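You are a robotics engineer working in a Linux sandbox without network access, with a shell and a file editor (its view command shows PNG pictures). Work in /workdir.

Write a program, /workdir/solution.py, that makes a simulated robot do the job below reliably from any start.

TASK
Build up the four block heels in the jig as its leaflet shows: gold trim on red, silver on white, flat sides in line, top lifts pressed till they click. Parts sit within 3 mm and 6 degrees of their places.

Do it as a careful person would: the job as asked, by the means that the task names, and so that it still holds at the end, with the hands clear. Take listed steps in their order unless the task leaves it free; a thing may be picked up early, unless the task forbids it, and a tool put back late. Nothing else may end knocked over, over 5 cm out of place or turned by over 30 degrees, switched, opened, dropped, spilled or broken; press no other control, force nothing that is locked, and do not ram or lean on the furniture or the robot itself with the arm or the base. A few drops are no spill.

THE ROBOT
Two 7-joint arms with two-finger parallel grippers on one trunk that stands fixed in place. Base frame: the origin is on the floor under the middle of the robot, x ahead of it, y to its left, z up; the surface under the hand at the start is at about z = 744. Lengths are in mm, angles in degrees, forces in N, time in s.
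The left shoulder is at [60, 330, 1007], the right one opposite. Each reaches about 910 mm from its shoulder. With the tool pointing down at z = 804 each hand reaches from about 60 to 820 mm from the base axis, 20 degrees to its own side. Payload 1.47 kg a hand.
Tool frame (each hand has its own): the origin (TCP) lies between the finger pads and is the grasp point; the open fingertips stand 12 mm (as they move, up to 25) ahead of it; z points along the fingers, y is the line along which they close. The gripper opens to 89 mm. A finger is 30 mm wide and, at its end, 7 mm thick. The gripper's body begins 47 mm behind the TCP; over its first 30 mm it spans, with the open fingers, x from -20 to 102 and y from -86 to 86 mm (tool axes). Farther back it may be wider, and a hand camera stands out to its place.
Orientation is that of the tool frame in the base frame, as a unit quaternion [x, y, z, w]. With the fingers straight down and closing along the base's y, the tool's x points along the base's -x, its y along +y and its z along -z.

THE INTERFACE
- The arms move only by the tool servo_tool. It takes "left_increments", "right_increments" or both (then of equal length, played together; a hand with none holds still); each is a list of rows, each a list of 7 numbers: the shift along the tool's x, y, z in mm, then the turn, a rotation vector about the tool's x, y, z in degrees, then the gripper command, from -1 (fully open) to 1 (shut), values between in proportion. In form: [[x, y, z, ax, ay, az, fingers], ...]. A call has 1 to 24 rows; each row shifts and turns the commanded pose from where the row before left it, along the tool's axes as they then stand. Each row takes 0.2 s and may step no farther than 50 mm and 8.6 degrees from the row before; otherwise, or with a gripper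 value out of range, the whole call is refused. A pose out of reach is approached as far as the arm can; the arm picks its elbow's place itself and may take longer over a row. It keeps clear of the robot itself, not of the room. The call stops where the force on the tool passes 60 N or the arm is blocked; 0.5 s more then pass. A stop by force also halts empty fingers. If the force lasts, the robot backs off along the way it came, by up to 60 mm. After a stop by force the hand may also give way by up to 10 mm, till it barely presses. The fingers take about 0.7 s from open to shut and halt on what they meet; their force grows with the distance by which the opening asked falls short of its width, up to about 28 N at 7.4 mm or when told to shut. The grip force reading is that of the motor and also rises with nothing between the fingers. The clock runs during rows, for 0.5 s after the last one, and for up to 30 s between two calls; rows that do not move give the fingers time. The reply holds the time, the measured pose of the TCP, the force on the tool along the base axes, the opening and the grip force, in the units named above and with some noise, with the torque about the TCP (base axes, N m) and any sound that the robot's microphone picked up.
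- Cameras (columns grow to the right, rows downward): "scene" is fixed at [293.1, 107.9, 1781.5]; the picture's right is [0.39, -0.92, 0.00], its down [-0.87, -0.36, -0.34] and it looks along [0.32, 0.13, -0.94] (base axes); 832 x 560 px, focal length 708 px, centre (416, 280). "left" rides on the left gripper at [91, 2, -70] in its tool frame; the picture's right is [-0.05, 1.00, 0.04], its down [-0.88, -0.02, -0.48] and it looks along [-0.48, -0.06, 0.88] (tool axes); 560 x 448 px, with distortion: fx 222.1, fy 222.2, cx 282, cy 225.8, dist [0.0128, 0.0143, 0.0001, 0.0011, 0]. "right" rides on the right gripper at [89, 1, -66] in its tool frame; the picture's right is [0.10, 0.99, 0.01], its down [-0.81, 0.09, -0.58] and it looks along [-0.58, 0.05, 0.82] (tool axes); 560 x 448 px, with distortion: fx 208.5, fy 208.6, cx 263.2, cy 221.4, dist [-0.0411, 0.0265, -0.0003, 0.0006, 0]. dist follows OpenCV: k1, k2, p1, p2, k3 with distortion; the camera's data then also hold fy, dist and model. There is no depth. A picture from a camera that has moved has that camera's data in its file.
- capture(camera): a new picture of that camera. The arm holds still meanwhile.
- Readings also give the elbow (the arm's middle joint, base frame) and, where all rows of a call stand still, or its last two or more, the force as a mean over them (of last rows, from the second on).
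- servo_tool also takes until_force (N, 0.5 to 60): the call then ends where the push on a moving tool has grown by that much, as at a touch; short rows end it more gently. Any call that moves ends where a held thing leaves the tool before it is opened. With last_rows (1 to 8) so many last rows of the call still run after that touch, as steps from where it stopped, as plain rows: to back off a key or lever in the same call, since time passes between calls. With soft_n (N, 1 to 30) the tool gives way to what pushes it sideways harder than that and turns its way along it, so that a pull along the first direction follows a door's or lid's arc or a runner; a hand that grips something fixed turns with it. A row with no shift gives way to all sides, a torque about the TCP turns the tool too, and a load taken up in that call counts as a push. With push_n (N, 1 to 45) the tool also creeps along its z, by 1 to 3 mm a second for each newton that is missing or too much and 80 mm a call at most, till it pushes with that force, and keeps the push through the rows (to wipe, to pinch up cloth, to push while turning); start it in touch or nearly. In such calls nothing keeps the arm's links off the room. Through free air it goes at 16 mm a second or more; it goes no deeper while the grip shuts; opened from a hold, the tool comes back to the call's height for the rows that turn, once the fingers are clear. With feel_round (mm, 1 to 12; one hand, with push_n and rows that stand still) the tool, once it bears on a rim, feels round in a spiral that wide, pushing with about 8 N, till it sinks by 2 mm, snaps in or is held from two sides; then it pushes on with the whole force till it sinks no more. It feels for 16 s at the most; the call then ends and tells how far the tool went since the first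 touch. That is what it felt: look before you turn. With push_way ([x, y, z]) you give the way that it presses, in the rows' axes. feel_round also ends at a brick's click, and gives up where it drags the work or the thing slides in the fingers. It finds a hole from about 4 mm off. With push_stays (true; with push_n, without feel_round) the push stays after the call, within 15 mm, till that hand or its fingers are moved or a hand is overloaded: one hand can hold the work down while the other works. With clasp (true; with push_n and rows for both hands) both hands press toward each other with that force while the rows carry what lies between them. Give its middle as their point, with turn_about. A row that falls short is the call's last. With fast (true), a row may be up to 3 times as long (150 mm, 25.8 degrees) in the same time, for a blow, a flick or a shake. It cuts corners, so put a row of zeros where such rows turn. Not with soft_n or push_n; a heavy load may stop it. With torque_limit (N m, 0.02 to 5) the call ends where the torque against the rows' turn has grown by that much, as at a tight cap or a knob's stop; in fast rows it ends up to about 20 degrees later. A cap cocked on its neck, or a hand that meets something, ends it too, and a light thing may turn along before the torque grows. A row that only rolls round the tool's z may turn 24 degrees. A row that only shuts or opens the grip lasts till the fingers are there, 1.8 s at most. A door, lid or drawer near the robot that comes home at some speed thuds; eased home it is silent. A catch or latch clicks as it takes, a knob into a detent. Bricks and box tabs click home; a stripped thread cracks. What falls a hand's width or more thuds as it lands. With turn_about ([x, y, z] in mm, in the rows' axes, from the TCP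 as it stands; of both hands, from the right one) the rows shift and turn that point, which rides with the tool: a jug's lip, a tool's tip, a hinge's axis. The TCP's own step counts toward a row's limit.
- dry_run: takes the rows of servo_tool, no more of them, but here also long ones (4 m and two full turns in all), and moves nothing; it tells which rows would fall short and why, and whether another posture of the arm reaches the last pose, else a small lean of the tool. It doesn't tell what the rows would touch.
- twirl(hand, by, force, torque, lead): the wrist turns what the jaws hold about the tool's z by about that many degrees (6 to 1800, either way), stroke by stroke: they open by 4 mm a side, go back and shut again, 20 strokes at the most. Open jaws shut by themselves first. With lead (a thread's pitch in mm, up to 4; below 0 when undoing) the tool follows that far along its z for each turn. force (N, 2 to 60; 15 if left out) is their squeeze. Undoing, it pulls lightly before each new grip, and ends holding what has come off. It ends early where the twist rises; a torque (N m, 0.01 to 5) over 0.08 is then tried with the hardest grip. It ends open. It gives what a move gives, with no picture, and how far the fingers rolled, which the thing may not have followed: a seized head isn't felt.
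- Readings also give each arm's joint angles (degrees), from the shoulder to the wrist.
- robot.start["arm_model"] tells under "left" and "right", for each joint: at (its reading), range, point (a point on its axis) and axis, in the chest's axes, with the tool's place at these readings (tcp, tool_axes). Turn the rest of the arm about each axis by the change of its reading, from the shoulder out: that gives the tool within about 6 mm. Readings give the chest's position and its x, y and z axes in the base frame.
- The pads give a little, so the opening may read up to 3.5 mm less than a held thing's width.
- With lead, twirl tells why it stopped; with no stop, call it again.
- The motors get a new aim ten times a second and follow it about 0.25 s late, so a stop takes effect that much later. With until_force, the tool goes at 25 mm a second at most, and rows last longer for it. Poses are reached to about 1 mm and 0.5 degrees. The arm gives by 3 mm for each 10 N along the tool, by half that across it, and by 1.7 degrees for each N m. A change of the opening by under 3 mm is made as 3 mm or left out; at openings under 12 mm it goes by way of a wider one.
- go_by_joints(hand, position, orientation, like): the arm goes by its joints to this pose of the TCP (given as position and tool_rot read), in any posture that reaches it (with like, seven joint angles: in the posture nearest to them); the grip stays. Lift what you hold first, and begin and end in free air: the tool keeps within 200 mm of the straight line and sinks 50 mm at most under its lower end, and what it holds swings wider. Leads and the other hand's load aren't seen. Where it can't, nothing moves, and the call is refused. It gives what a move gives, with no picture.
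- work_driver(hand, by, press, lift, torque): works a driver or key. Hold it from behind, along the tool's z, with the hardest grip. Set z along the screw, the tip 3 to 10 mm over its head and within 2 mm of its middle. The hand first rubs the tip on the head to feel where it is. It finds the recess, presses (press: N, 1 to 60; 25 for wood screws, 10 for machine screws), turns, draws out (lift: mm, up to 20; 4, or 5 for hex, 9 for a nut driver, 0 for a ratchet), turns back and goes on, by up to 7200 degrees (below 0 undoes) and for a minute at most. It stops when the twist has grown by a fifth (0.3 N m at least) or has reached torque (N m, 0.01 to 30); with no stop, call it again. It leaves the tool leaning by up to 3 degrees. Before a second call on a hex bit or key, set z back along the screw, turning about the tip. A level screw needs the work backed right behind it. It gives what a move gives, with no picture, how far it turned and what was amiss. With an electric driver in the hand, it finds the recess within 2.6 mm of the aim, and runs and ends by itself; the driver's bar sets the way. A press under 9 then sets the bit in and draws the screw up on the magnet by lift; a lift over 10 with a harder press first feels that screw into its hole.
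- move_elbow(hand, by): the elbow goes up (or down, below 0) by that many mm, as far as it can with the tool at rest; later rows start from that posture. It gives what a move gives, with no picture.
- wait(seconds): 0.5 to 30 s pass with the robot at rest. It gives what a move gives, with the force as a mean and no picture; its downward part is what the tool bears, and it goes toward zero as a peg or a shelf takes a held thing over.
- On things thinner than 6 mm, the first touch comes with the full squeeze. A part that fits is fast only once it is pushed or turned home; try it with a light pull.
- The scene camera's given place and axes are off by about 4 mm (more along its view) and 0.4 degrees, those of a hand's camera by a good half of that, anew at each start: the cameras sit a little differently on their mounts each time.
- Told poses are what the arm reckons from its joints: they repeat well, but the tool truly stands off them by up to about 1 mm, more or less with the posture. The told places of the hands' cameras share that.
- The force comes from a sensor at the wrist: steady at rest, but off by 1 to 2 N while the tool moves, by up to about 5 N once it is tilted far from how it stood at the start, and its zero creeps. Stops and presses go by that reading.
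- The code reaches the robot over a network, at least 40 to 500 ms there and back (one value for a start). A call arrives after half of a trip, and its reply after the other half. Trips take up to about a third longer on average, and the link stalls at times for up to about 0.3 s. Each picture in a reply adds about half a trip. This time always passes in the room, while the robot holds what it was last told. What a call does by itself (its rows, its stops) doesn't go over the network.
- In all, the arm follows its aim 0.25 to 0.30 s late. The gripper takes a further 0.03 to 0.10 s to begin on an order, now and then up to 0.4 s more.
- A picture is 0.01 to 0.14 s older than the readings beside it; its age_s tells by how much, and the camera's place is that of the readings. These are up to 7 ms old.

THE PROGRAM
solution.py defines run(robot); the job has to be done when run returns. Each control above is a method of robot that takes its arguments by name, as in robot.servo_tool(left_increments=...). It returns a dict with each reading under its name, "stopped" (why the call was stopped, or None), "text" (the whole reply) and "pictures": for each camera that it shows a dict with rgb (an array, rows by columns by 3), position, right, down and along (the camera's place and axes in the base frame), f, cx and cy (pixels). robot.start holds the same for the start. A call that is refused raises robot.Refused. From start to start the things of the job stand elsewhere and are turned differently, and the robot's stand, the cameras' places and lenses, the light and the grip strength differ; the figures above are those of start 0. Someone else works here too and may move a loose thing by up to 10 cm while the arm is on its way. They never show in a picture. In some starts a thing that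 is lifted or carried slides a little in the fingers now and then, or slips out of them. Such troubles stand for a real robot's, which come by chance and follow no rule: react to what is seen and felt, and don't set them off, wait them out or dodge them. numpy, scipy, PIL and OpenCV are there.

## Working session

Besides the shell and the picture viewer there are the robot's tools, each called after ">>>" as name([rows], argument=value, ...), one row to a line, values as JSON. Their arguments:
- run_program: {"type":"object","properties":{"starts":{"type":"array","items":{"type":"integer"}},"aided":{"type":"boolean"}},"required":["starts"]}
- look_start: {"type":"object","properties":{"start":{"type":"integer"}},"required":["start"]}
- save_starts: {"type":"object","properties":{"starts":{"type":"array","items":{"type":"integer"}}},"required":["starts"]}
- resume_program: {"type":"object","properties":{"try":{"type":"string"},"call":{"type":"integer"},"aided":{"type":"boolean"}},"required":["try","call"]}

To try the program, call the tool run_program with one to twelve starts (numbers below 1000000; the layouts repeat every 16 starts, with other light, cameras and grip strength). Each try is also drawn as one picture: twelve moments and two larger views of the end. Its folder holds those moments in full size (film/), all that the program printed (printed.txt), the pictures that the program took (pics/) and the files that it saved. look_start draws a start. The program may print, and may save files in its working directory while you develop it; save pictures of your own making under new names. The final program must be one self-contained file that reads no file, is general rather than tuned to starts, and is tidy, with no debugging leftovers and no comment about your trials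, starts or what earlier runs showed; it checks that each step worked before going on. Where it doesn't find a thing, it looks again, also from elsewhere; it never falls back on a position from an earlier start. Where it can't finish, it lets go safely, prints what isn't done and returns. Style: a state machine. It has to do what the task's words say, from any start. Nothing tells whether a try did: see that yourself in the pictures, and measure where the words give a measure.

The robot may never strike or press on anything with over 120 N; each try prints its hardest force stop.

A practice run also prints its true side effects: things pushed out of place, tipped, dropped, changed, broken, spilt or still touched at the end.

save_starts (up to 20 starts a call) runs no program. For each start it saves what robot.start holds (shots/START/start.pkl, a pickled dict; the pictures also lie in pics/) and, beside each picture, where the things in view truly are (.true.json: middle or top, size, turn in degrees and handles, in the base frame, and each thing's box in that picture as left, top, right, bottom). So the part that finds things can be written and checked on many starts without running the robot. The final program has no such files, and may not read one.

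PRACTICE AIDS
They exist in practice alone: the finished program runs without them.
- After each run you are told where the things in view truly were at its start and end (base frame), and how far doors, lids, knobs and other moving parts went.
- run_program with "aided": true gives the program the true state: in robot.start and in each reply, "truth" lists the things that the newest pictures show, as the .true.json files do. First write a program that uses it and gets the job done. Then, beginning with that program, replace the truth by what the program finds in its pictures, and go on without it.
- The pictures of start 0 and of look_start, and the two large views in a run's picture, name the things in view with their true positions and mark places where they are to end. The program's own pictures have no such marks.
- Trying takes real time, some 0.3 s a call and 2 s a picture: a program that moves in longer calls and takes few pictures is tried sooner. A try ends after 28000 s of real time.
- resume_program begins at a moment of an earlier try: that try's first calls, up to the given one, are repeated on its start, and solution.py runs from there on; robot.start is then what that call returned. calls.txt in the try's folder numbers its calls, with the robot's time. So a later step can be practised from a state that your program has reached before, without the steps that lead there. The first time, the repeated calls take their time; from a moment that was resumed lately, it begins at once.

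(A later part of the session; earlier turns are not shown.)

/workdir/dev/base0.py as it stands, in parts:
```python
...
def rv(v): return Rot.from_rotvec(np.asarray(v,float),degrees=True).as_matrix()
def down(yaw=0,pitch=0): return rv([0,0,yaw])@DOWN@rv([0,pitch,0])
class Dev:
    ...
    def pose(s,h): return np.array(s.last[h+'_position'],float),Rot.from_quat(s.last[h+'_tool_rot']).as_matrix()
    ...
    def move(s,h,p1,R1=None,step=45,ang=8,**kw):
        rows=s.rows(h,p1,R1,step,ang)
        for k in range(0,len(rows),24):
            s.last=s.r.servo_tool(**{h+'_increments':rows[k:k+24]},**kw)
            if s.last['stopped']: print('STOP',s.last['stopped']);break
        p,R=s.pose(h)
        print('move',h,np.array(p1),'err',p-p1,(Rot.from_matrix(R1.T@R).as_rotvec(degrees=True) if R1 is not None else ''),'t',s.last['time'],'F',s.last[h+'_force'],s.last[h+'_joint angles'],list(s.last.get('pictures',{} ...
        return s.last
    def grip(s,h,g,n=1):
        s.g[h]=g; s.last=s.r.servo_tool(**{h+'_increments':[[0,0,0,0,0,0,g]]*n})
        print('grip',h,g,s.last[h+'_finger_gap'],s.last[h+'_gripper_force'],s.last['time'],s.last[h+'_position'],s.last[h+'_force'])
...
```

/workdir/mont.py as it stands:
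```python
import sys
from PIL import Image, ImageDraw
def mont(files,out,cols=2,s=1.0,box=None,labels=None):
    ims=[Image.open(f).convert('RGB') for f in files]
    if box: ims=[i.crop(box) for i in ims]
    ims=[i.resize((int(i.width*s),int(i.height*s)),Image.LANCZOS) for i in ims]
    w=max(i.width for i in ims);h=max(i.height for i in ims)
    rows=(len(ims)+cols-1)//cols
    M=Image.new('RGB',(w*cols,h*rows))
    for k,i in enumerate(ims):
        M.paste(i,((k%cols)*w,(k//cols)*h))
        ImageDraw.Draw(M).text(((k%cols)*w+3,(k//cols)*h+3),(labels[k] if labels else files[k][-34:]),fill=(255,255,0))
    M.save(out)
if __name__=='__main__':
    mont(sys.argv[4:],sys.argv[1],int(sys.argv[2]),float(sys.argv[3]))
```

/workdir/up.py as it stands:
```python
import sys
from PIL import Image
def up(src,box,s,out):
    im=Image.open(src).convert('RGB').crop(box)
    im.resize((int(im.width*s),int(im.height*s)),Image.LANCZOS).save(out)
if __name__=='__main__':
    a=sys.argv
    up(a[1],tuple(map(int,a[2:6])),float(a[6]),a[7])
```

```bash
cd /workdir; python3 - <<'EOF'
import json,pickle,numpy as np
from collections import Counter
C=Counter()
for s in sorted(range(56),key=lambda s:(s%16,s)):
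    T={}
    for c in ['scene','left','right']:
        for t in json.load(open(f'shots/{s}/pics/000_{c}.true.json'))['things']:
            T[(t['name'],tuple(t['centre']))]=t
    st=pickle.load(open(f'shots/{s}/start.pkl','rb'))
    k=[t for t in T.values() if 'keeper' in t['name']][0]
    far=[]
    for t in T.values():
        C[(t['name'],t['tilt'])]+=1
        x,y,z=t['centre']; r=np.hypot(x-60,abs(y)-330)
        if r>715: far.append((t['name'].split()[-1],int(r)))
    P=np.array([t['centre'] for t in T.values()])
    p=st['pictures']
    print(s,'keeper',k['centre'],k['size'][0],k['yaw'],'x',P[:,0].min(),P[:,0].max(),'y',P[:,1].min(),P[:,1].max(),'f',p['left']['f'],p['right']['f'],p['left']['rgb'].shape[:2],far)
print(C)
EOF
```

```text
0 keeper [670.0, 244.0, 751.0] 319.0 92.0 x 394.0 766.0 y -124.0 646.0 f 222.1 208.5 (448, 560) [('heel', 717), ('heel', 755)]
16 keeper [670.0, 244.0, 751.0] 319.0 92.0 x 396.0 766.0 y -125.0 646.0 f 261.9 231.8 (448, 560) [('heel', 716), ('heel', 755)]
32 keeper [670.0, 244.0, 751.0] 319.0 92.0 x 394.0 766.0 y -124.0 646.0 f 216.8 273.5 (448, 560) [('heel', 717), ('heel', 755)]
48 keeper [670.0, 244.0, 751.0] 319.0 92.0 x 396.0 766.0 y -125.0 646.0 f 214.6 221.9 (448, 560) [('heel', 716), ('heel', 755)]
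1 keeper [661.0, 298.0, 753.0] 344.0 -91.0 x 426.0 739.0 y -122.0 554.0 f 208.3 254.5 (448, 560) [('plate', 728)]
17 keeper [661.0, 298.0, 753.0] 344.0 -91.0 x 425.0 739.0 y -122.0 554.0 f 252.6 247.1 (448, 560) [('plate', 728)]
33 keeper [661.0, 298.0, 753.0] 344.0 -91.0 x 426.0 739.0 y -122.0 554.0 f 259.7 275.9 (448, 560) [('plate', 728)]
49 keeper [661.0, 298.0, 753.0] 344.0 -91.0 x 425.0 738.0 y -122.0 554.0 f 264.3 206.8 (448, 560) [('plate', 728)]
2 keeper [718.0, 169.0, 738.0] 350.0 -72.0 x 433.0 816.0 y -247.0 416.0 f 203.7 246.2 (448, 560) [('heel', 748), ('plate', 758), ('lift', 787)]
18 keeper [718.0, 169.0, 738.0] 350.0 -72.0 x 433.0 816.0 y -247.0 416.0 f 247.1 220.1 (448, 560) [('heel', 748), ('plate', 758), ('lift', 787)]
34 keeper [718.0, 169.0, 738.0] 350.0 -72.0 x 433.0 816.0 y -247.0 415.0 f 237.5 217.1 (448, 560) [('heel', 748), ('plate', 758), ('lift', 787)]
50 keeper [718.0, 169.0, 738.0] 350.0 -72.0 x 433.0 816.0 y -247.0 415.0 f 237.6 248.0 (448, 560) [('heel', 748), ('plate', 758), ('lift', 787)]
3 keeper [702.0, 8.0, 750.0] 340.0 -76.0 x 436.0 702.0 y -328.0 424.0 f 265.3 223.2 (448, 560) [('bar', 718)]
19 keeper [702.0, 8.0, 750.0] 340.0 -76.0 x 436.0 702.0 y -328.0 424.0 f 210.2 214.7 (448, 560) [('bar', 718)]
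35 keeper [702.0, 8.0, 750.0] 340.0 -76.0 x 436.0 702.0 y -328.0 424.0 f 261.5 257.9 (448, 560) [('bar', 718)]
51 keeper [702.0, 8.0, 750.0] 340.0 -76.0 x 436.0 702.0 y -328.0 424.0 f 257.0 243.2 (448, 560) [('bar', 718)]
4 keeper [655.0, -2.0, 745.0] 352.0 -90.0 x 405.0 761.0 y -314.0 386.0 f 230.8 215.7 (448, 560) []
20 keeper [655.0, -2.0, 745.0] 352.0 -90.0 x 405.0 761.0 y -314.0 386.0 f 265.8 307.2 (448, 560) []
36 keeper [655.0, -2.0, 745.0] 352.0 -90.0 x 405.0 761.0 y -314.0 386.0 f 228.8 269.5 (448, 560) []
52 keeper [655.0, -2.0, 745.0] 352.0 -90.0 x 405.0 761.0 y -314.0 386.0 f 235.3 228.3 (448, 560) []
5 keeper [707.0, -72.0, 743.0] 315.0 -98.0 x 423.0 768.0 y -348.0 360.0 f 243.9 251.4 (448, 560) []
21 keeper [707.0, -72.0, 743.0] 315.0 -98.0 x 423.0 768.0 y -348.0 360.0 f 270.9 233.3 (448, 560) []
37 keeper [707.0, -72.0, 743.0] 315.0 -98.0 x 423.0 768.0 y -348.0 360.0 f 223.5 248.6 (448, 560) []
53 keeper [707.0, -72.0, 743.0] 315.0 -98.0 x 423.0 768.0 y -348.0 360.0 f 219.5 238.4 (448, 560) []
6 keeper [661.0, 94.0, 740.0] 318.0 -94.0 x 302.0 737.0 y -319.0 332.0 f 199.6 215.4 (448, 560) []
22 keeper [661.0, 94.0, 740.0] 318.0 -94.0 x 302.0 734.0 y -319.0 332.0 f 255.2 230.7 (448, 560) []
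38 keeper [661.0, 94.0, 740.0] 318.0 -94.0 x 302.0 736.0 y -319.0 332.0 f 214.4 240.5 (448, 560) []
54 keeper [661.0, 94.0, 740.0] 318.0 -94.0 x 302.0 737.0 y -319.0 332.0 f 227.1 207.4 (448, 560) []
7 keeper [694.0, -36.0, 740.0] 342.0 -80.0 x 406.0 782.0 y -329.0 323.0 f 237.7 234.2 (448, 560) [('tube', 730), ('tube', 733), ('tube', 737), ('tube', 743)]
23 keeper [694.0, -36.0, 740.0] 342.0 -80.0 x 406.0 782.0 y -329.0 323.0 f 235.0 227.8 (448, 560) [('tube', 730), ('tube', 733), ('tube', 737), ('tube', 743)]
39 keeper [694.0, -36.0, 740.0] 342.0 -80.0 x 406.0 782.0 y -329.0 323.0 f 268.0 248.6 (448, 560) [('tube', 730), ('tube', 733), ('tube', 737), ('tube', 743)]
55 keeper [694.0, -36.0, 740.0] 342.0 -80.0 x 406.0 782.0 y -329.0 323.0 f 265.5 250.1 (448, 560) [('tube', 730), ('tube', 733), ('tube', 737), ('tube', 743)]
8 keeper [686.0, 99.0, 738.0] 349.0 -85.0 x 373.0 805.0 y -267.0 458.0 f 254.7 245.2 (448, 560) [('plate', 745), ('tube', 718), ('lift', 771), ('lift', 717)]
24 keeper [686.0, 99.0, 738.0] 349.0 -85.0 x 373.0 805.0 y -267.0 458.0 f 212.9 239.2 (448, 560) [('plate', 745), ('tube', 718), ('lift', 771), ('lift', 717)]
40 keeper [686.0, 99.0, 738.0] 349.0 -85.0 x 373.0 805.0 y -267.0 458.0 f 267.5 226.1 (448, 560) [('plate', 745), ('tube', 718), ('lift', 771), ('lift', 718)]
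9 keeper [649.0, 28.0, 752.0] 316.0 -86.0 x 399.0 761.0 y -333.0 307.0 f 235.6 228.4 (448, 560) [('tube', 725), ('tube', 740)]
25 keeper [649.0, 28.0, 752.0] 316.0 -86.0 x 399.0 761.0 y -333.0 307.0 f 241.3 227.8 (448, 560) [('tube', 725), ('tube', 740)]
41 keeper [649.0, 28.0, 752.0] 316.0 -86.0 x 399.0 761.0 y -333.0 307.0 f 252.3 249.2 (448, 560) [('tube', 725), ('tube', 740)]
10 keeper [670.0, 86.0, 748.0] 312.0 -95.0 x 337.0 816.0 y -321.0 396.0 f 241.3 263.3 (448, 560) [('plate', 756), ('lift', 737)]
26 keeper [670.0, 86.0, 748.0] 312.0 -95.0 x 337.0 816.0 y -321.0 396.0 f 243.7 219.0 (448, 560) [('plate', 756), ('lift', 734)]
42 keeper [670.0, 86.0, 748.0] 312.0 -95.0 x 337.0 816.0 y -321.0 396.0 f 237.7 223.5 (448, 560) [('plate', 756), ('lift', 734)]
11 keeper [653.0, 373.0, 753.0] 324.0 -89.0 x 346.0 760.0 y -6.0 716.0 f 240.6 214.8 (448, 560) [('heel', 754), ('plate', 771)]
27 keeper [653.0, 373.0, 753.0] 324.0 -89.0 x 346.0 760.0 y -5.0 716.0 f 241.0 239.7 (448, 560) [('heel', 754), ('plate', 771)]
43 keeper [653.0, 373.0, 753.0] 324.0 -89.0 x 346.0 760.0 y -5.0 716.0 f 221.3 230.6 (448, 560) [('heel', 754), ('plate', 771)]
12 keeper [714.0, 75.0, 746.0] 325.0 -86.0 x 379.0 816.0 y -201.0 337.0 f 301.7 273.2 (448, 560) [('tube', 715), ('heel', 756), ('tube', 727), ('tube', 741), ('tube', 755)]
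28 keeper [714.0, 75.0, 746.0] 325.0 -86.0 x 379.0 816.0 y -201.0 337.0 f 232.2 226.8 (448, 560) [('tube', 715), ('heel', 756), ('tube', 727), ('tube', 741), ('tube', 755)]
44 keeper [714.0, 74.0, 746.0] 325.0 -86.0 x 379.0 816.0 y -201.0 337.0 f 216.7 219.0 (448, 560) [('tube', 715), ('heel', 756), ('tube', 727), ('tube', 741), ('tube', 756)]
13 keeper [743.0, 102.0, 747.0] 349.0 -88.0 x 424.0 833.0 y -324.0 392.0 f 236.3 275.9 (448, 560) [('bar', 720), ('tube', 764), ('tube', 772), ('tube', 782), ('tube', 794), ('lift', 729)]
29 keeper [743.0, 102.0, 747.0] 349.0 -88.0 x 424.0 833.0 y -324.0 392.0 f 215.2 218.0 (448, 560) [('bar', 720), ('tube', 764), ('tube', 772), ('tube', 782), ('tube', 794), ('lift', 728)]
45 keeper [743.0, 102.0, 747.0] 349.0 -88.0 x 424.0 833.0 y -324.0 392.0 f 212.9 271.7 (448, 560) [('bar', 720), ('tube', 764), ('tube', 772), ('tube', 782), ('tube', 794), ('lift', 728)]
14 keeper [662.0, 236.0, 754.0] 320.0 -97.0 x 345.0 794.0 y -223.0 518.0 f 230.1 235.2 (448, 560) [('plate', 757), ('lift', 720)]
30 keeper [662.0, 236.0, 754.0] 320.0 -97.0 x 345.0 794.0 y -223.0 518.0 f 224.1 262.0 (448, 560) [('plate', 757), ('lift', 720)]
46 keeper [662.0, 236.0, 754.0] 320.0 -97.0 x 345.0 794.0 y -223.0 518.0 f 276.0 232.2 (448, 560) [('plate', 757), ('lift', 720)]
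15 keeper [785.0, -78.0, 747.0] 320.0 -82.0 x 404.0 791.0 y -402.0 391.0 f 228.2 263.5 (448, 560) [('bar', 767), ('tube', 734), ('plate', 722), ('tube', 721)]
31 keeper [785.0, -78.0, 747.0] 320.0 -82.0 x 404.0 791.0 y -402.0 391.0 f 261.4 236.5 (448, 560) [('bar', 767), ('tube', 734), ('plate', 722), ('tube', 721)]
47 keeper [785.0, -78.0, 747.0] 320.0 -82.0 x 404.0 791.0 y -402.0 391.0 f 246.2 227.2 (448, 560) [('bar', 767), ('tube', 734), ('plate', 722), ('tube', 721)]
Counter({('steel heel tube', 0): 224, ('top lift', 36): 154, ('red block heel', 0): 112, ('gold trim plate', 0): 112, ('white block heel', 0): 112, ('silver trim plate', 0): 112, ('keeper bar', 0): 56, ('top lift', 0): 14})
```

```bash
cd /workdir; cat > dev/kin0.py <<'EOF'
def unit(v):
    v=np.asarray(v,float); return v/np.linalg.norm(v,axis=-1,keepdims=True)
class Kin:
    def __init__(s,start,side):
        s.m=start['arm_model'][side]; s.chest=np.array(start['chest position'])
        pts,ax,p,R=s.fk(np.zeros(7))
        s.S=pts[1]; s.sign=np.sign(ax[0][2])
        s.up=(pts[3]-pts[1])[[0,2]]; s.fo=(pts[5]-pts[3])[[0,2]]; s.ha=(p-pts[5])[[0,2]]
        s.zero=(pts,ax,p,R)
    def fk(s,q):
        m=s.m; R=np.eye(3); t=np.zeros(3); pts=[];axs=[]
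        for i in range(7):
            a=unit(m['axis'][i]); c=np.array(m['point'][i])
            pts.append(R@c+t+s.chest); axs.append(R@a)
            Q=rv(a*(q[i]-m['at'][i])); t=t+R@(c-Q@c); R=R@Q
        return np.array(pts),np.array(axs),R@np.array(m['tcp'])+t+s.chest,R@np.array(m['tool_axes']).T
    def ik(s,p,R):
        z=R[:,2]; A=p-abs(s.ha[1])*z; off=abs(s.ha[0])
        l1=np.hypot(*s.up); l2=np.hypot(*s.fo)
        f=unit((A-s.S)*[1,1,0])
        for _ in range(12):
            u=unit(f-z*(f@z)); d=A-off*u-s.S
            az=math.atan2(d[1],d[0]); D=np.linalg.norm(d); b=math.acos(d[2]/D)
            a1=math.acos(np.clip((l1*l1+D*D-l2*l2)/(2*l1*D),-1,1)); a2=math.acos(np.clip((l2*l2+D*D-l1*l1)/(2*l2*D),-1,1))
            q2=b-a1-math.atan2(*s.up); q24=b+a2-math.atan2(*s.fo)
            f=np.array([math.sin(q24)*math.cos(az),math.sin(q24)*math.sin(az),math.cos(q24)])
        n=np.array([-math.sin(az),math.cos(az),0]); n6=unit(np.cross(f,z))
        q5=math.atan2(np.cross(n,n6)@f,n@n6); q7=math.atan2(np.cross(u,R[:,0])@z,u@R[:,0])
        return np.degrees([s.sign*az,q2,0,q24-q2,s.sign*q5,math.acos(f@z),s.sign*q7]),l1+l2-D
EOF
cat dev/base0.py dev/kin0.py - > t.py <<'EOF'
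st=pickle.load(open('shots/0/start.pkl','rb'))
for h in ('left','right'):
    k=Kin(st,h); print(k.zero, k.up,k.fo,k.ha)
    for p,R in [([600,100,800],down(170,0)),([700,-100,800],down(120,30)),([400,300,900],down(20,-30)),([400,300,900],down(90,40))]:
        q,m=k.ik(np.array(p,float),R); _,_,p2,R2=k.fk(q); print(q,m,p2-p,Rot.from_matrix(R.T@R2).as_rotvec(degrees=True))
import glob
for h in ('left','right'):
  L=[]
  for s in range(56):
    st=pickle.load(open(f'shots/{s}/start.pkl','rb'))
    p=np.array(st[h+'_position']);R=Rot.from_quat(st[h+'_tool_rot']).as_matrix();c=st['pictures'][h]
    L.append([*R.T@(c['position']-p),*R.T@c['along'],*R.T@c['right'],c['f'],c['cx'],c['cy'],*c.get('dist',np.zeros(5))])
    assert c.get('model')=='radial',c.get('model')
  L=np.array(L);print(L.min(0),L.max(0))
L=np.array([[*c['position'],*c['along'],c['f'],'dist' in c] for c in [pickle.load(open(f'shots/{s}/start.pkl','rb'))['pictures']['scene'] for s in range(56)]]);print(L.min(0),L.max(0))
EOF
python3 t.py
```

```text
(array([[  60.  ,  330.  , 1007.1 ],
       [  60.  ,  330.  , 1007.1 ],
       [  59.96,  330.04, 1300.06],
       [ 112.49,  330.03, 1300.15],
       [  35.05,  330.09, 1642.69],
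       [  35.05,  330.09, 1642.69],
       [ -40.96,  329.98, 1739.66]]), array([[ 0.,  0., -1.],
       [ 0.,  1.,  0.],
       [ 0.,  0., -1.],
       [ 0.,  1., -0.],
       [ 0.,  0., -1.],
       [ 0.,  1., -0.],
       [ 0., -0., -1.]]), array([ -41.02,  329.96, 1889.46]), array([[-1., -0., -0.],
       [ 0., -1.,  0.],
       [-0.,  0.,  1.]])) [ 52.49 293.05] [-77.43 342.54] [-76.07 246.77]
[23.07 33.72  0.   98.89 -0.   47.39 13.07] 136.48738223222585 [-0.02 -0.06  0.  ] [0. 0. 0.]
[ 31.85  56.41   0.    69.22  27.82  30.37 -49.34] 51.9356555146112 [-0.05 -0.1   0.05] [-0. -0. -0.]
[   7.72  -35.98    0.    169.78  -36.12   23.23 -121.45] 457.0436104441272 [0.03 0.28 0.05] [-0.   -0.   -0.24]
[ -17.56  -10.62    0.    144.79   41.83   66.76 -131.9 ] 330.32956696028054 [-0.02 -0.07  0.12] [-0.  0.  0.]
(array([[  60.  , -330.  , 1007.1 ],
       [  60.  , -330.  , 1007.1 ],
       [  60.06, -329.99, 1300.08],
       [ 112.48, -330.01, 1300.08],
       [  34.92, -330.01, 1642.61],
       [  34.92, -330.01, 1642.61],
       [ -41.1 , -329.99, 1739.62]]), array([[ 0.,  0.,  1.],
       [ 0.,  1.,  0.],
       [-0., -0.,  1.],
       [ 0.,  1.,  0.],
       [-0., -0.,  1.],
       [ 0.,  1., -0.],
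       [ 0.,  0.,  1.]]), array([ -41.11, -329.99, 1889.42]), array([[-1., -0.,  0.],
       [ 0., -1.,  0.],
       [ 0.,  0.,  1.]])) [ 52.48 292.98] [-77.56 342.53] [-76.03 246.81]
[38.53 56.06  0.   59.91  0.   64.02 48.53] 33.296794453521784 [ 0.05 -0.07  0.  ] [-0.01  0.    0.  ]
[ 28.47  52.96   0.    69.31 -34.58  61.73 106.31] 52.08744241360455 [ 0.03 -0.09  0.02] [-0.    0.01  0.01]
[  66.45   38.77    0.     81.18  -32.07   43.04 -113.06] 81.49185916913098 [ 0.05 -0.05 -0.01] [ 0.01 -0.    0.  ]
[ 67.48  70.9    0.    22.91 -17.03 122.78 152.97] -158.54449447217235 [ -59.93 -144.73  -24.61] [0.   0.01 0.01]
[ 83.7   -5.6  -69.6   -0.58  -0.07   0.81  -0.09   0.99  -0.11 199.6  263.2  210.6   -0.06  -0.02  -0.    -0.     0.  ] [ 95.86   6.34 -63.19  -0.44   0.07   0.9    0.1    1.     0.1  301.7  296.8  234.3    0.02   0.03   0.     0.     0.  ]
[ 82.5   -5.   -72.1   -0.58  -0.07   0.81  -0.1    0.99  -0.08 206.8  263.2  210.6   -0.06  -0.02  -0.    -0.     0.  ] [ 94.7    6.86 -64.9   -0.44   0.07   0.89   0.1    1.     0.09 307.2  296.8  237.4    0.02   0.03   0.     0.     0.  ]
[-171.3  -612.   1407.4     0.06   -0.78   -1.    417.3     0.  ] [ 482.2   940.5  2233.9     0.45    0.37   -0.61  769.3     0.  ]
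```

```bash
cd /workdir; cat >> dev/kin0.py <<'EOF'
def outward(az,lean=0,spin=0): return rv([0,0,az])@rv([0,-lean,0])@np.diag([1.,-1,-1])@rv([0,0,spin])
class Dev2(Dev):
    def __init__(s,robot):
        Dev.__init__(s,robot); s.k={h:Kin(robot.start,h) for h in ('left','right')}
    def az(s,h,p): d=np.array(p)-s.k[h].S; return math.degrees(math.atan2(d[1],d[0]))
    def go(s,h,p,R):
        p=np.array(p,float); q,m=s.k[h].ik(p,R); t=s.last['time']; t0=time.time()
        try: s.last=s.r.go_by_joints(hand=h,position=list(map(float,p)),orientation=list(map(float,Rot.from_matrix(R).as_quat())),like=list(map(float,q)))
        except s.r.Refused as e: print('REFUSED',p,q,m,e); return False
        p2,R2=s.pose(h)
        print('go',h,p,'err',p2-p,Rot.from_matrix(R.T@R2).as_rotvec(degrees=True),'dt %.1f %.1f'%(s.last['time']-t,time.time()-t0),'m %.0f'%m,q,'dq',np.array(s.last[h+'_joint angles'])-q,s.last['stopped'])
        return True
    def park(s,h,z=1080):
        g=1 if h=='left' else -1
        return s.go(h,[150,g*680,z],outward(g*75))
    def cap(s,c,tag=''):
        o=s.r.capture(camera=c); s.n+=1; o['last']={k:v for k,v in s.last.items() if k not in('pictures','text')}
        pickle.dump(o,open(f'cap{s.n:03d}_{c}_{tag}.pkl','wb')); return o
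EOF
cat dev/base0.py dev/kin0.py - > solution.py <<'EOF'
def run(robot):
    d=Dev2(robot)
    d.park('right'); d.park('left'); d.cap('scene')
    h='left'
    for p,l in [([400,500,1030],0),([600,550,1030],15),([740,500,1030],30),([740,300,1030],30),([720,100,1030],30),([560,100,1030],15),([400,100,1030],0)]:
        d.go(h,p,outward(d.az(h,p),l)); d.cap(h,'sv')
        d.last=robot.wait(seconds=0.5); print(d.pose(h)[0]-p)
    for p,l,sp in [([600,550,1030],15,0),([740,500,1030],30,0),([720,100,1030],30,0),([400,100,1030],0,0),([400,330,1030],0,0),([400,330,1030],0,90),([400,330,1030],0,150),([700,330,1000],0,150),([700,330,1000],0,0),([770,330,1000],0,0),([780,330,1000],0,0),([790,330,1000],0,0),([600,330,1000],0,0)]:
        R=outward(d.az(h,p),l,sp); d.move(h,p,R); print('   ',d.k[h].ik(np.array(p,float),R))
        d.last=robot.wait(seconds=0.5); print('   ',d.pose(h)[0]-p)
    for dx in ([0,0,0],[0,0,0],[.3,0,0],[.3,0,0],[-.3,0,0],[-.3,0,0],[0,.3,0],[0,.3,0],[0,-.3,0],[0,-.3,0],[0,0,.3],[0,0,.3],[0,0,-.3],[0,0,-.3],[1,0,0],[0,1,0],[0,0,1],[-1,-1,-1],[0,0,10],[0,0,-10]):
        p0=d.pose(h)[0]
        d.last=robot.servo_tool(left_increments=[[*dx,0,0,0,-1]]); print(dx,d.pose(h)[0]-p0,d.pose(h)[0],d.last['time'])
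    # one hand looks at the other
    d.go('left',[500,80,1100],outward(0))
    RR=np.array([[0,0,1],[1,0,0],[0,1,0.]]).T
    for k,(p,R) in enumerate([([500,-130,1130],RR@rv([0,20,0]))]):
        d.go('right',p,R); d.cap('right','hand')
    d.move('left',[500,80,1100],outward(90)); d.cap('right','hand')
    for g in (-0.5,0,0.25,0.8,1):
        d.grip('left',g); d.cap('right','hand'); d.cap('left','fing')
    d.grip('left',-1)
    d.move('left',[500,80,1100],outward(0));d.move('left',[500,80,1100],outward(-90)); d.cap('right','hand')
EOF
```

```text
(no output)
```

>>> run_program(starts=[0])

```text
start 0: the program ran to its end; ended at 113 s after 94 calls; force stops 0; side effects: none; picture: runs/006_start0/film.png
truly, at the start (base frame, mm): keeper bar middle [670.0, 244.0, 751.0], turned 92.0 degrees; red block heel middle [482.0, 646.0, 766.0], turned -3.0 degrees; steel heel tube middle [717.0, 430.0, 766.0], turned 80.0 degrees; gold trim plate middle [592.0, 78.0, 748.0], turned -15.0 degrees; red block heel middle [411.0, 283.0, 766.0], turned -102.0 degrees; steel heel tube middle [720.0, 399.0, 766.0], turned 63.0 degrees; gold trim plate middle [621.0, 546.0, 748.0], turned -161.0 degrees; white block heel middle [747.0, -124.0, 766.0], turned 95.0 degrees; steel heel tube middle [723.0, 368.0, 766.0], turned 82.0 degrees; silver trim plate middle [715.0, 563.0, 748.0], turned -31.0 degrees; white block heel middle [761.0, -49.0, 766.0], turned 6.0 degrees; steel heel tube middle [725.0, 337.0, 766.0], turned -107.0 degrees; silver trim plate middle [660.0, 7.0, 748.0], turned -119.0 degrees; top lift middle [766.0, 250.0, 760.0], turned -93.0 degrees; top lift middle [507.0, 243.0, 753.0], turned 8.0 degrees; top lift middle [394.0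, 94.0, 753.0], turned -7.0 degrees
truly, at the end (base frame, mm): keeper bar middle [670.0, 244.0, 751.0], turned 92.0 degrees; red block heel middle [482.0, 646.0, 766.0], turned -3.0 degrees; steel heel tube middle [717.0, 430.0, 766.0], turned 80.0 degrees; gold trim plate middle [592.0, 78.0, 748.0], turned -15.0 degrees; red block heel middle [411.0, 283.0, 766.0], turned -102.0 degrees; steel heel tube middle [720.0, 399.0, 766.0], turned 63.0 degrees; gold trim plate middle [621.0, 546.0, 748.0], turned -161.0 degrees; white block heel middle [747.0, -124.0, 766.0], turned 95.0 degrees; steel heel tube middle [723.0, 368.0, 766.0], turned 82.0 degrees; silver trim plate middle [715.0, 563.0, 748.0], turned -31.0 degrees; white block heel middle [761.0, -49.0, 766.0], turned 6.0 degrees; steel heel tube middle [725.0, 337.0, 766.0], turned -107.0 degrees; silver trim plate middle [660.0, 7.0, 748.0], turned -119.0 degrees; top lift middle [766.0, 250.0, 760.0], turned -93.0 degrees; top lift middle [507.0, 243.0, 753.0], turned 8.0 degrees; top lift middle [394.0, 94.0, 753.0], turned -7.0 degrees
7]
move left [ 600  330 1000] err [ 0.  -0.3  1. ] [ 0.11  0.23 -0.34] t 73.7 F [0.1, 0.5, 0.2] [61.4, 40.4, -84.3, 93.5, 40.4, 83.5, -26.2] []
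    (array([-0.  , 12.47,  0.  , 96.01, -0.  , 71.52, -0.  ]), np.float64(126.71464266446412))
    [-0.2 -0.3  0.8]
[0, 0, 0] [0. 0. 0.] [ 599.8  329.7 1000.8] 75.6
[0, 0, 0] [ 0.  -0.1  0. ] [ 599.8  329.6 1000.8] 76.5
[0.3, 0, 0] [0.  0.1 0. ] [ 599.8  329.7 1000.8] 77.3
[0.3, 0, 0] [ 1.1  0.4 -0.2] [ 600.9  330.1 1000.6] 78.2
[-0.3, 0, 0] [ 0.  -0.1  0. ] [ 600.9  330.  1000.6] 79.1
[-0.3, 0, 0] [-1.2 -0.4  0.1] [ 599.7  329.6 1000.7] 80.0
[0, 0.3, 0] [0. 0. 0.] [ 599.7  329.6 1000.7] 80.8
[0, 0.3, 0] [ 0.6 -0.8 -0.2] [ 600.3  328.8 1000.5] 81.7
[0, -0.3, 0] [0. 0. 0.] [ 600.3  328.8 1000.5] 82.6
[0, -0.3, 0] [-0.4  0.9  0.1] [ 599.9  329.7 1000.6] 83.5
[0, 0, 0.3] [ 0.  -0.1  0. ] [ 599.9  329.6 1000.6] 84.3
[0, 0, 0.3] [ 0.2  0.2 -1.2] [600.1 329.8 999.4] 85.2
[0, 0, -0.3] [0.  0.  0.1] [600.1 329.8 999.5] 86.0
[0, 0, -0.3] [-0.4 -0.1  1.1] [ 599.7  329.7 1000.6] 86.9
[1, 0, 0] [0.9 0.4 0. ] [ 600.6  330.1 1000.6] 87.7
[0, 1, 0] [ 1.  -1.7  0. ] [ 601.6  328.4 1000.6] 88.6
[0, 0, 1] [-0.1  0.  -0.9] [601.5 328.4 999.7] 89.5
[-1, -1, -1] [-1.4  0.7  1. ] [ 600.1  329.1 1000.7] 90.3
[0, 0, 10] [ -0.2   1.2 -10.8] [599.9 330.3 989.9] 91.4
[0, 0, -10] [-0.2 -0.4 10.3] [ 599.7  329.9 1000.2] 92.3
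go left [ 500.   80. 1100.] err [0.1 0.2 0.3] [-0.11 -0.11 -0.11] dt 2.5 1.8 m 101 [29.6   6.02  0.   87.91 -0.   86.07 29.6 ] dq [-0.9   0.08  0.9  -0.21  0.    0.13  0.1 ] None
REFUSED [ 500. -130. 1130.] [  -7.38    8.56    0.    127.79   99.07  109.31 -133.49] 251.00936009674257 it found no way there; nothing moved
move left [ 500   80 1100] err [-0.2 -0.5 -0.2] [-0.16  0.    0.08] t 98.1 F [0.1, 0.0, -0.2] [31.5, 6.0, -2.0, 87.9, 0.2, 86.0, 119.5] []
grip left -0.5 66.7 0.1 99.3 [499.7, 79.5, 1099.8] [0.1, 0.0, -0.1]
grip left 0 43.9 0.2 100.7 [499.8, 79.5, 1099.8] [0.1, 0.0, -0.2]
grip left 0.25 32.9 0.1 102.1 [499.7, 79.5, 1099.8] [0.0, 0.0, -0.1]
grip left 0.8 7.9 0.0 103.5 [499.7, 79.5, 1099.8] [0.1, 0.0, -0.2]
grip left 1 0.0 23.3 105.1 [499.8, 79.5, 1099.8] [0.2, 0.0, -0.1]
grip left -1 88.8 0.1 107.0 [499.8, 79.5, 1099.8] [0.1, 0.0, -0.1]
move left [ 500   80 1100] err [-0.2 -0.5 -0.2] [0.   0.   0.11] t 110.0 F [0.1, -0.1, -0.1] [27.3, 6.1, 2.5, 87.8, -0.2, 86.1, 29.7] []
move left [ 500   80 1100] err [ 0.3 -0.5 -0.1] [-0.08  0.08  0.16] t 113.1 F [0.3, -0.1, 0.0] [23.1, 6.2, 7.0, 87.7, -0.7, 86.2, -60.1] []
```

```bash
cd /workdir; head -52 runs/006_start0/printed.txt | sed 's/np.float64//; s/array//' | cut -c1-220; python3 mont.py v/a.png 3 0.8 $(ls runs/006_start0/pics/*.png | sed -n '4,11p')
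```

```text
go right [ 150. -680. 1080.] err [ 0.   0.1 -0.1] [ 0.09 -0.07  0.05] dt 3.6 2.4 m 220 [-75.58 -22.69   0.   120.69   0.    82.    -0.58] dq [ 2.48 -0.01 -2.    0.01 -0.7  -0.    0.78] None
go left [ 150.  680. 1080.] err [-0.4 -0.6  0. ] [-0.02 -0.16 -0.05] dt 3.6 2.3 m 220 [-75.58 -22.7    0.   120.69  -0.    82.01  -0.58] dq [ 2.78 -0.   -2.2  -0.09 -0.9   0.19  0.98] None
go left [ 400.  500. 1030.] err [ 0.3 -0.2 -0.3] [0.   0.   0.08] dt 2.1 1.3 m 242 [-26.57 -19.09   0.   125.82  -0.    73.27   0.  ] dq [ 0.87  0.09 -0.7  -0.02 -0.3   0.03  0.2 ] None
[0.2 0.2 0. ]
go left [ 600.  550. 1030.] err [ 0.1 -0.3  0.4] [-0.03 -0.01  0.18] dt 1.5 1.1 m 142 [-22.17   8.83   0.   100.44  -0.    55.73   0.  ] dq [-0.63 -0.03  0.7  -0.04 -0.1  -0.03 -0.  ] None
[ 0.  -0.3  0.4]
go left [ 740.  500. 1030.] err [-0.5  0.5  0.9] [ 0.18  0.02 -0.06] dt 2.0 1.7 m 100 [-14.04  23.28   0.    87.62  -0.    39.1    0.  ] dq [ 0.04 -0.08 -0.1  -0.02 -0.1   0.2   0.1 ] None
[-0.4  0.5  0.9]
go left [ 740.  300. 1030.] err [ 0.2  1.  -0.8] [-0.11 -0.09 -0.18] dt 2.0 1.5 m 119 [ 2.53 19.12  0.   93.64 -0.   37.24  0.  ] dq [-0.63  0.08  0.6  -0.04 -0.1   0.06  0.1 ] None
[ 0.3  1.  -0.3]
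go left [ 720.  100. 1030.] err [-0.3 -0.5 -0.6] [ 0.21  0.09 -0.19] dt 1.3 1.0 m 102 [19.21 22.86  0.   88.24 -0.   38.9  -0.  ] dq [-0.51 -0.06  0.8   0.16 -0.8  -0.2   0.8 ] None
[ 0.1  0.3 -0.4]
go left [ 560.  100. 1030.] err [ 0.2 -0.2 -0.2] [ 0.23 -0.1  -0.22] dt 2.0 1.3 m 170 [ 24.7    2.51   0.   108.23   0.    54.26   0.  ] dq [-3.8   0.19  3.9  -0.23 -0.4   0.24  0.5 ] None
[ 0.3 -0.1 -0.1]
go left [ 400.  100. 1030.] err [0.1 0.3 0.2] [-0.08  0.14  0.11] dt 1.2 0.9 m 219 [ 34.08 -13.17   0.   120.42  -0.    72.75  -0.  ] dq [-0.98 -0.13  0.8   0.18  0.3  -0.15 -0.4 ] None
[ 0.9  0.4 -0.2]
move left [ 600  550 1030] err [-0.5 -1.1  1.7] [0.07 0.02 0.3 ] t 32.1 F [-0.1, 0.1, 0.0] [2.8, 9.6, -26.9, 100.4, 5.4, 56.1, -3.7] []
    (([-22.17,   8.83,   0.  , 100.44,  -0.  ,  55.73,   0.  ]), (141.89583093773484))
    [-0.5 -1.1  1.8]
move left [ 740  500 1030] err [0.4 1.4 0.3] [ 0.42 -0.31 -0.35] t 34.7 F [-0.2, 0.2, -0.1] [4.5, 25.2, -23.1, 86.6, 14.2, 40.7, -7.9] []
    (([-14.04,  23.28,   0.  ,  87.62,  -0.  ,  39.1 ,   0.  ]), (100.05092064967846))
    [-0.2  0.3  0.2]
move left [ 720  100 1030] err [-0.4  2.3 -0.6] [-0.07  0.36  0.1 ] t 39.1 F [-0.1, 0.0, 0.1] [25.9, 22.6, -8.3, 89.2, 5.2, 38.1, -3.4] []
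    (([19.21, 22.86,  0.  , 88.24, -0.  , 38.9 , -0.  ]), (101.91514020312536))
    [-0.4  2.2 -0.4]
move left [ 400  100 1030] err [0.3 0.  0.3] [-0.03 -0.11  0.11] t 43.3 F [0.1, -0.2, -0.2] [37.9, -13.1, -3.4, 120.2, -0.8, 72.9, 0.6] []
    (([ 34.08, -13.17,   0.  , 120.42,  -0.  ,  72.75,  -0.  ]), (219.29390252489907))
    [0.4 0.1 0.4]
move left [ 400  330 1030] err [-0.2 -0.2  1.1] [-0.11  0.11 -0.11] t 46.3 F [0.1, -0.1, -0.1] [21.0, -28.7, -17.0, 132.1, -8.2, 75.6, 8.1] []
    (([ -0.  , -27.13,   0.  , 132.33,  -0.  ,  74.8 ,  -0.  ]), (271.56054704596283))
    [-0.1 -0.7  1.1]
move left [ 400  330 1030] err [-0.4  0.1 -0.5] [0. 0. 0.] t 50.5 F [-0.2, 0.0, -0.1] [39.9, -33.0, -31.5, 131.9, -16.9, 77.6, -73.6] []
    (([ -0.  , -27.13,   0.  , 132.33,  -0.  ,  74.8 , -90.  ]), (271.56054704596283))
    [-0.4  0.2 -0.6]
move left [ 400  330 1030] err [ 0.6 -0.5 -0.5] [ 0.    0.   -0.13] t 53.8 F [0.0, 0.1, -0.2] [54.1, -38.5, -41.0, 131.0, -24.4, 80.9, -126.0] []
    (([  -0.  ,  -27.13,    0.  ,  132.33,   -0.  ,   74.8 , -150.  ]), (271.56054704596283))
    [ 0.5 -0.7 -0.6]
move left [ 700  330 1000] err [-0.6 -0.2  1. ] [-0.14  0.08 -0.02] t 57.8 F [0.1, -0.2, 0.0] [27.7, 45.4, -52.6, 59.5, 34.4, 89.2, -165.5] []
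    (([  -0.  ,   35.89,    0.  ,   61.46,   -0.  ,   82.66, -150.  ]), (36.1487263905359))
    [-0.6 -0.2  0.8]
move left [ 700  330 1000] err [-0.9 -0.3 -0.1] [0.   0.23 0.23] t 64.2 F [0.0, -0.1, 0.0] [33.7, 53.5, -71.6, 59.3, 50.0, 94.7, -21.4] []
    (([-0.  , 35.89,  0.  , 61.46, -0.  , 82.66, -0.  ]), (36.1487263905359))
    [-0.9 -0.2 -0.1]
move left [ 770  330 1000] err [-32.6   1.   -0.3] [ 0.   -0.11  0.11] t 66.5 F [0.1, -0.1, 0.2] [8.5, 64.1, -59.9, 19.0, 53.8, 105.5, -8.7] []
    (([-0.  , 59.14,  0.  , 22.89, -0.  , 97.97, -0.  ]), (-28.827629640828263))
    [-32.6   0.8  -0.4]
move left [ 780  330 1000] err [-41.9   1.2  -0.5] [0.   0.   0.23] t 68.7 F [0.0, 0.0, 0.0] [9.0, 63.8, -59.8, 20.1, 53.4, 105.0, -9.0] []
    (([-0.  , 59.43,  0.  , 22.89, -0.  , 97.68, -0.  ]), (-38.19053274886039))
    [-41.9   1.2  -0.6]
move left [ 790  330 1000] err [-51.    0.6  -0.8] [0.   0.23 0.23] t 70.7 F [0.1, 0.0, 0.0] [9.6, 63.5, -59.3, 21.2, 52.7, 104.4, -9.3] []
    (([-0.  , 59.72,  0.  , 22.89, -0.  , 97.39, -0.  ]), (-47.57114840418694))
    [-51.    0.6  -0.7]
```

View /workdir/v/a.png

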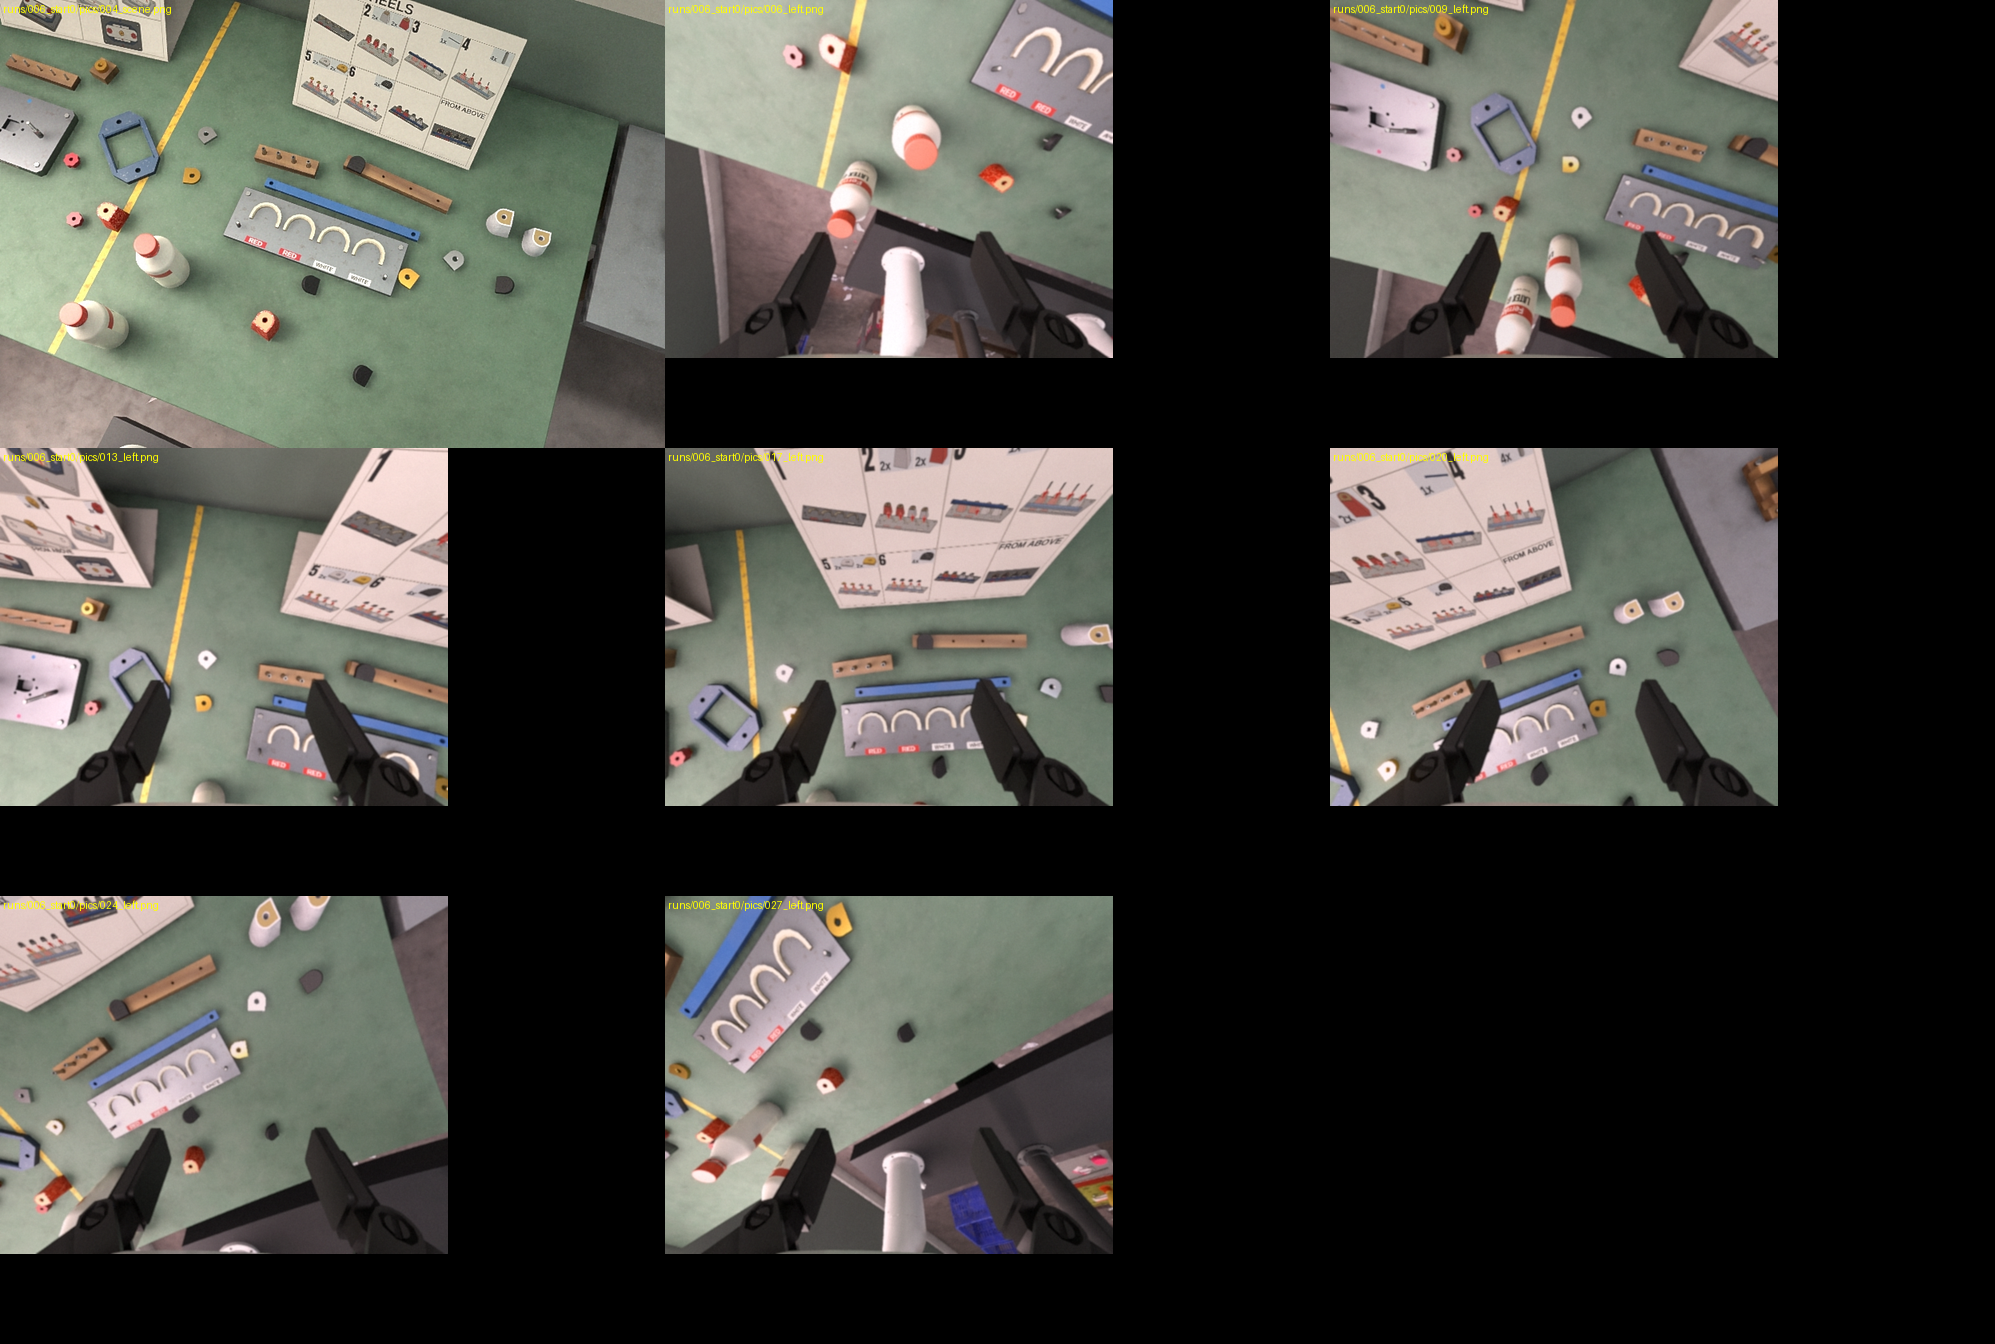

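```bash
cd /workdir
cat >> dev/kin0.py <<'EOF'
    def look(s,h,T,spin,lean,dist,tag):
        st=s.r.start; p=np.array(st[h+'_position']);R=Rot.from_quat(st[h+'_tool_rot']).as_matrix();c=st['pictures'][h]
        cp=R.T@(c['position']-p); al=R.T@c['along']
        R=outward(s.az(h,T),lean,spin); p=np.array(T)-R@(cp+al*dist)
        q,m=s.k[h].ik(p,R)
        if m<8: print('far',tag,m); return
        p0,R0=s.pose(h)
        if np.linalg.norm(p0-p)>60 and p0[2]<880: s.move(h,[p0[0],p0[1],900])
        if s.go(h,[p[0],p[1],max(p[2],900)],R):
            s.move(h,p,R); s.last=s.r.wait(seconds=0.5); s.cap(h,tag)
EOF
cat dev/base0.py dev/kin0.py - > solution.py <<'EOF'
def run(robot):
    d=Dev2(robot)
    d.park('right'); d.park('left'); d.cap('scene')
    h='left'
    for T in ([590,350,757],[590,170,757]):
        for sp,l,ds in ((-90,0,190),(0,0,190),(0,30,200),(90,0,190),(160,0,190)):
            d.look(h,T,sp,l,ds,'jig')
    d.look(h,[600,260,757],0,25,280,'jig')
    for sp,l,ds in ((0,30,170),(90,0,165),(160,0,165)): d.look(h,[721,385,770],sp,l,ds,'tube')
    for sp,l,ds in ((160,0,150),(0,35,160)): d.look(h,[766,250,770],sp,l,ds,'racklift')
    for sp,l,ds in ((0,0,150),(0,30,160),(90,0,150),(-90,0,150)): d.look(h,[621,546,750],sp,l,ds,'gold')
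    for sp,l,ds in ((-90,0,150),(0,0,150),(0,30,165),(90,0,150),(160,0,150)): d.look(h,[507,243,753],sp,l,ds,'lift')
    d.move(h,[500,243,1050]);d.park('left')
    h='right'
    d.go(h,[400,0,1050],outward(40))
    for sp,l,ds in ((-90,0,150),(0,0,150),(0,30,165),(90,0,150),(160,0,150)): d.look(h,[411,283,770],sp,l,ds,'red')
    for sp,l,ds in ((160,0,150),(90,0,150),(0,0,150),(0,30,165),(-90,0,150)): d.look(h,[394,94,753],sp,l,ds,'lift2')
    for sp,l,ds in ((-90,0,150),(0,10,150),(0,30,160),(160,0,150)): d.look(h,[660,7,750],sp,l,ds,'silver')
    for sp,l,ds in ((160,0,155),(90,10,165),(0,30,170),(-90,10,165)): d.look(h,[747,-124,770],sp,l,ds,'white')
    d.move(h,[600,-200,1000])
    d.go('left',[620,130,1100],outward(0))
    d.go('right',[520,-10,1060],outward(50,110))
    for a in (50,140,-40):
        d.go('left',[620,130,1100],outward(a)); d.cap('right','hand')
    d.go('left',[620,130,1100],outward(50))
    for g in (0,0.8,1):
        d.grip('left',g); d.cap('right','hand')
    d.park('left')
    d.go(h,[450,-60,830],outward(35))
    for g in (1,0.8,0.6,0.25,0,-0.25,-0.5,-1):
        d.grip(h,g); d.move(h,[450,-60,780]); d.move(h,[450,-60,750],step=2,until_force=3); print('TOUCH',d.last[h+'_finger_gap'],d.last[h+'_position'],d.last[h+'_force'])
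        if g==1: print(d.last['text'])
        d.move(h,[450,-60,785])
EOF
```

```text
(no output)
```

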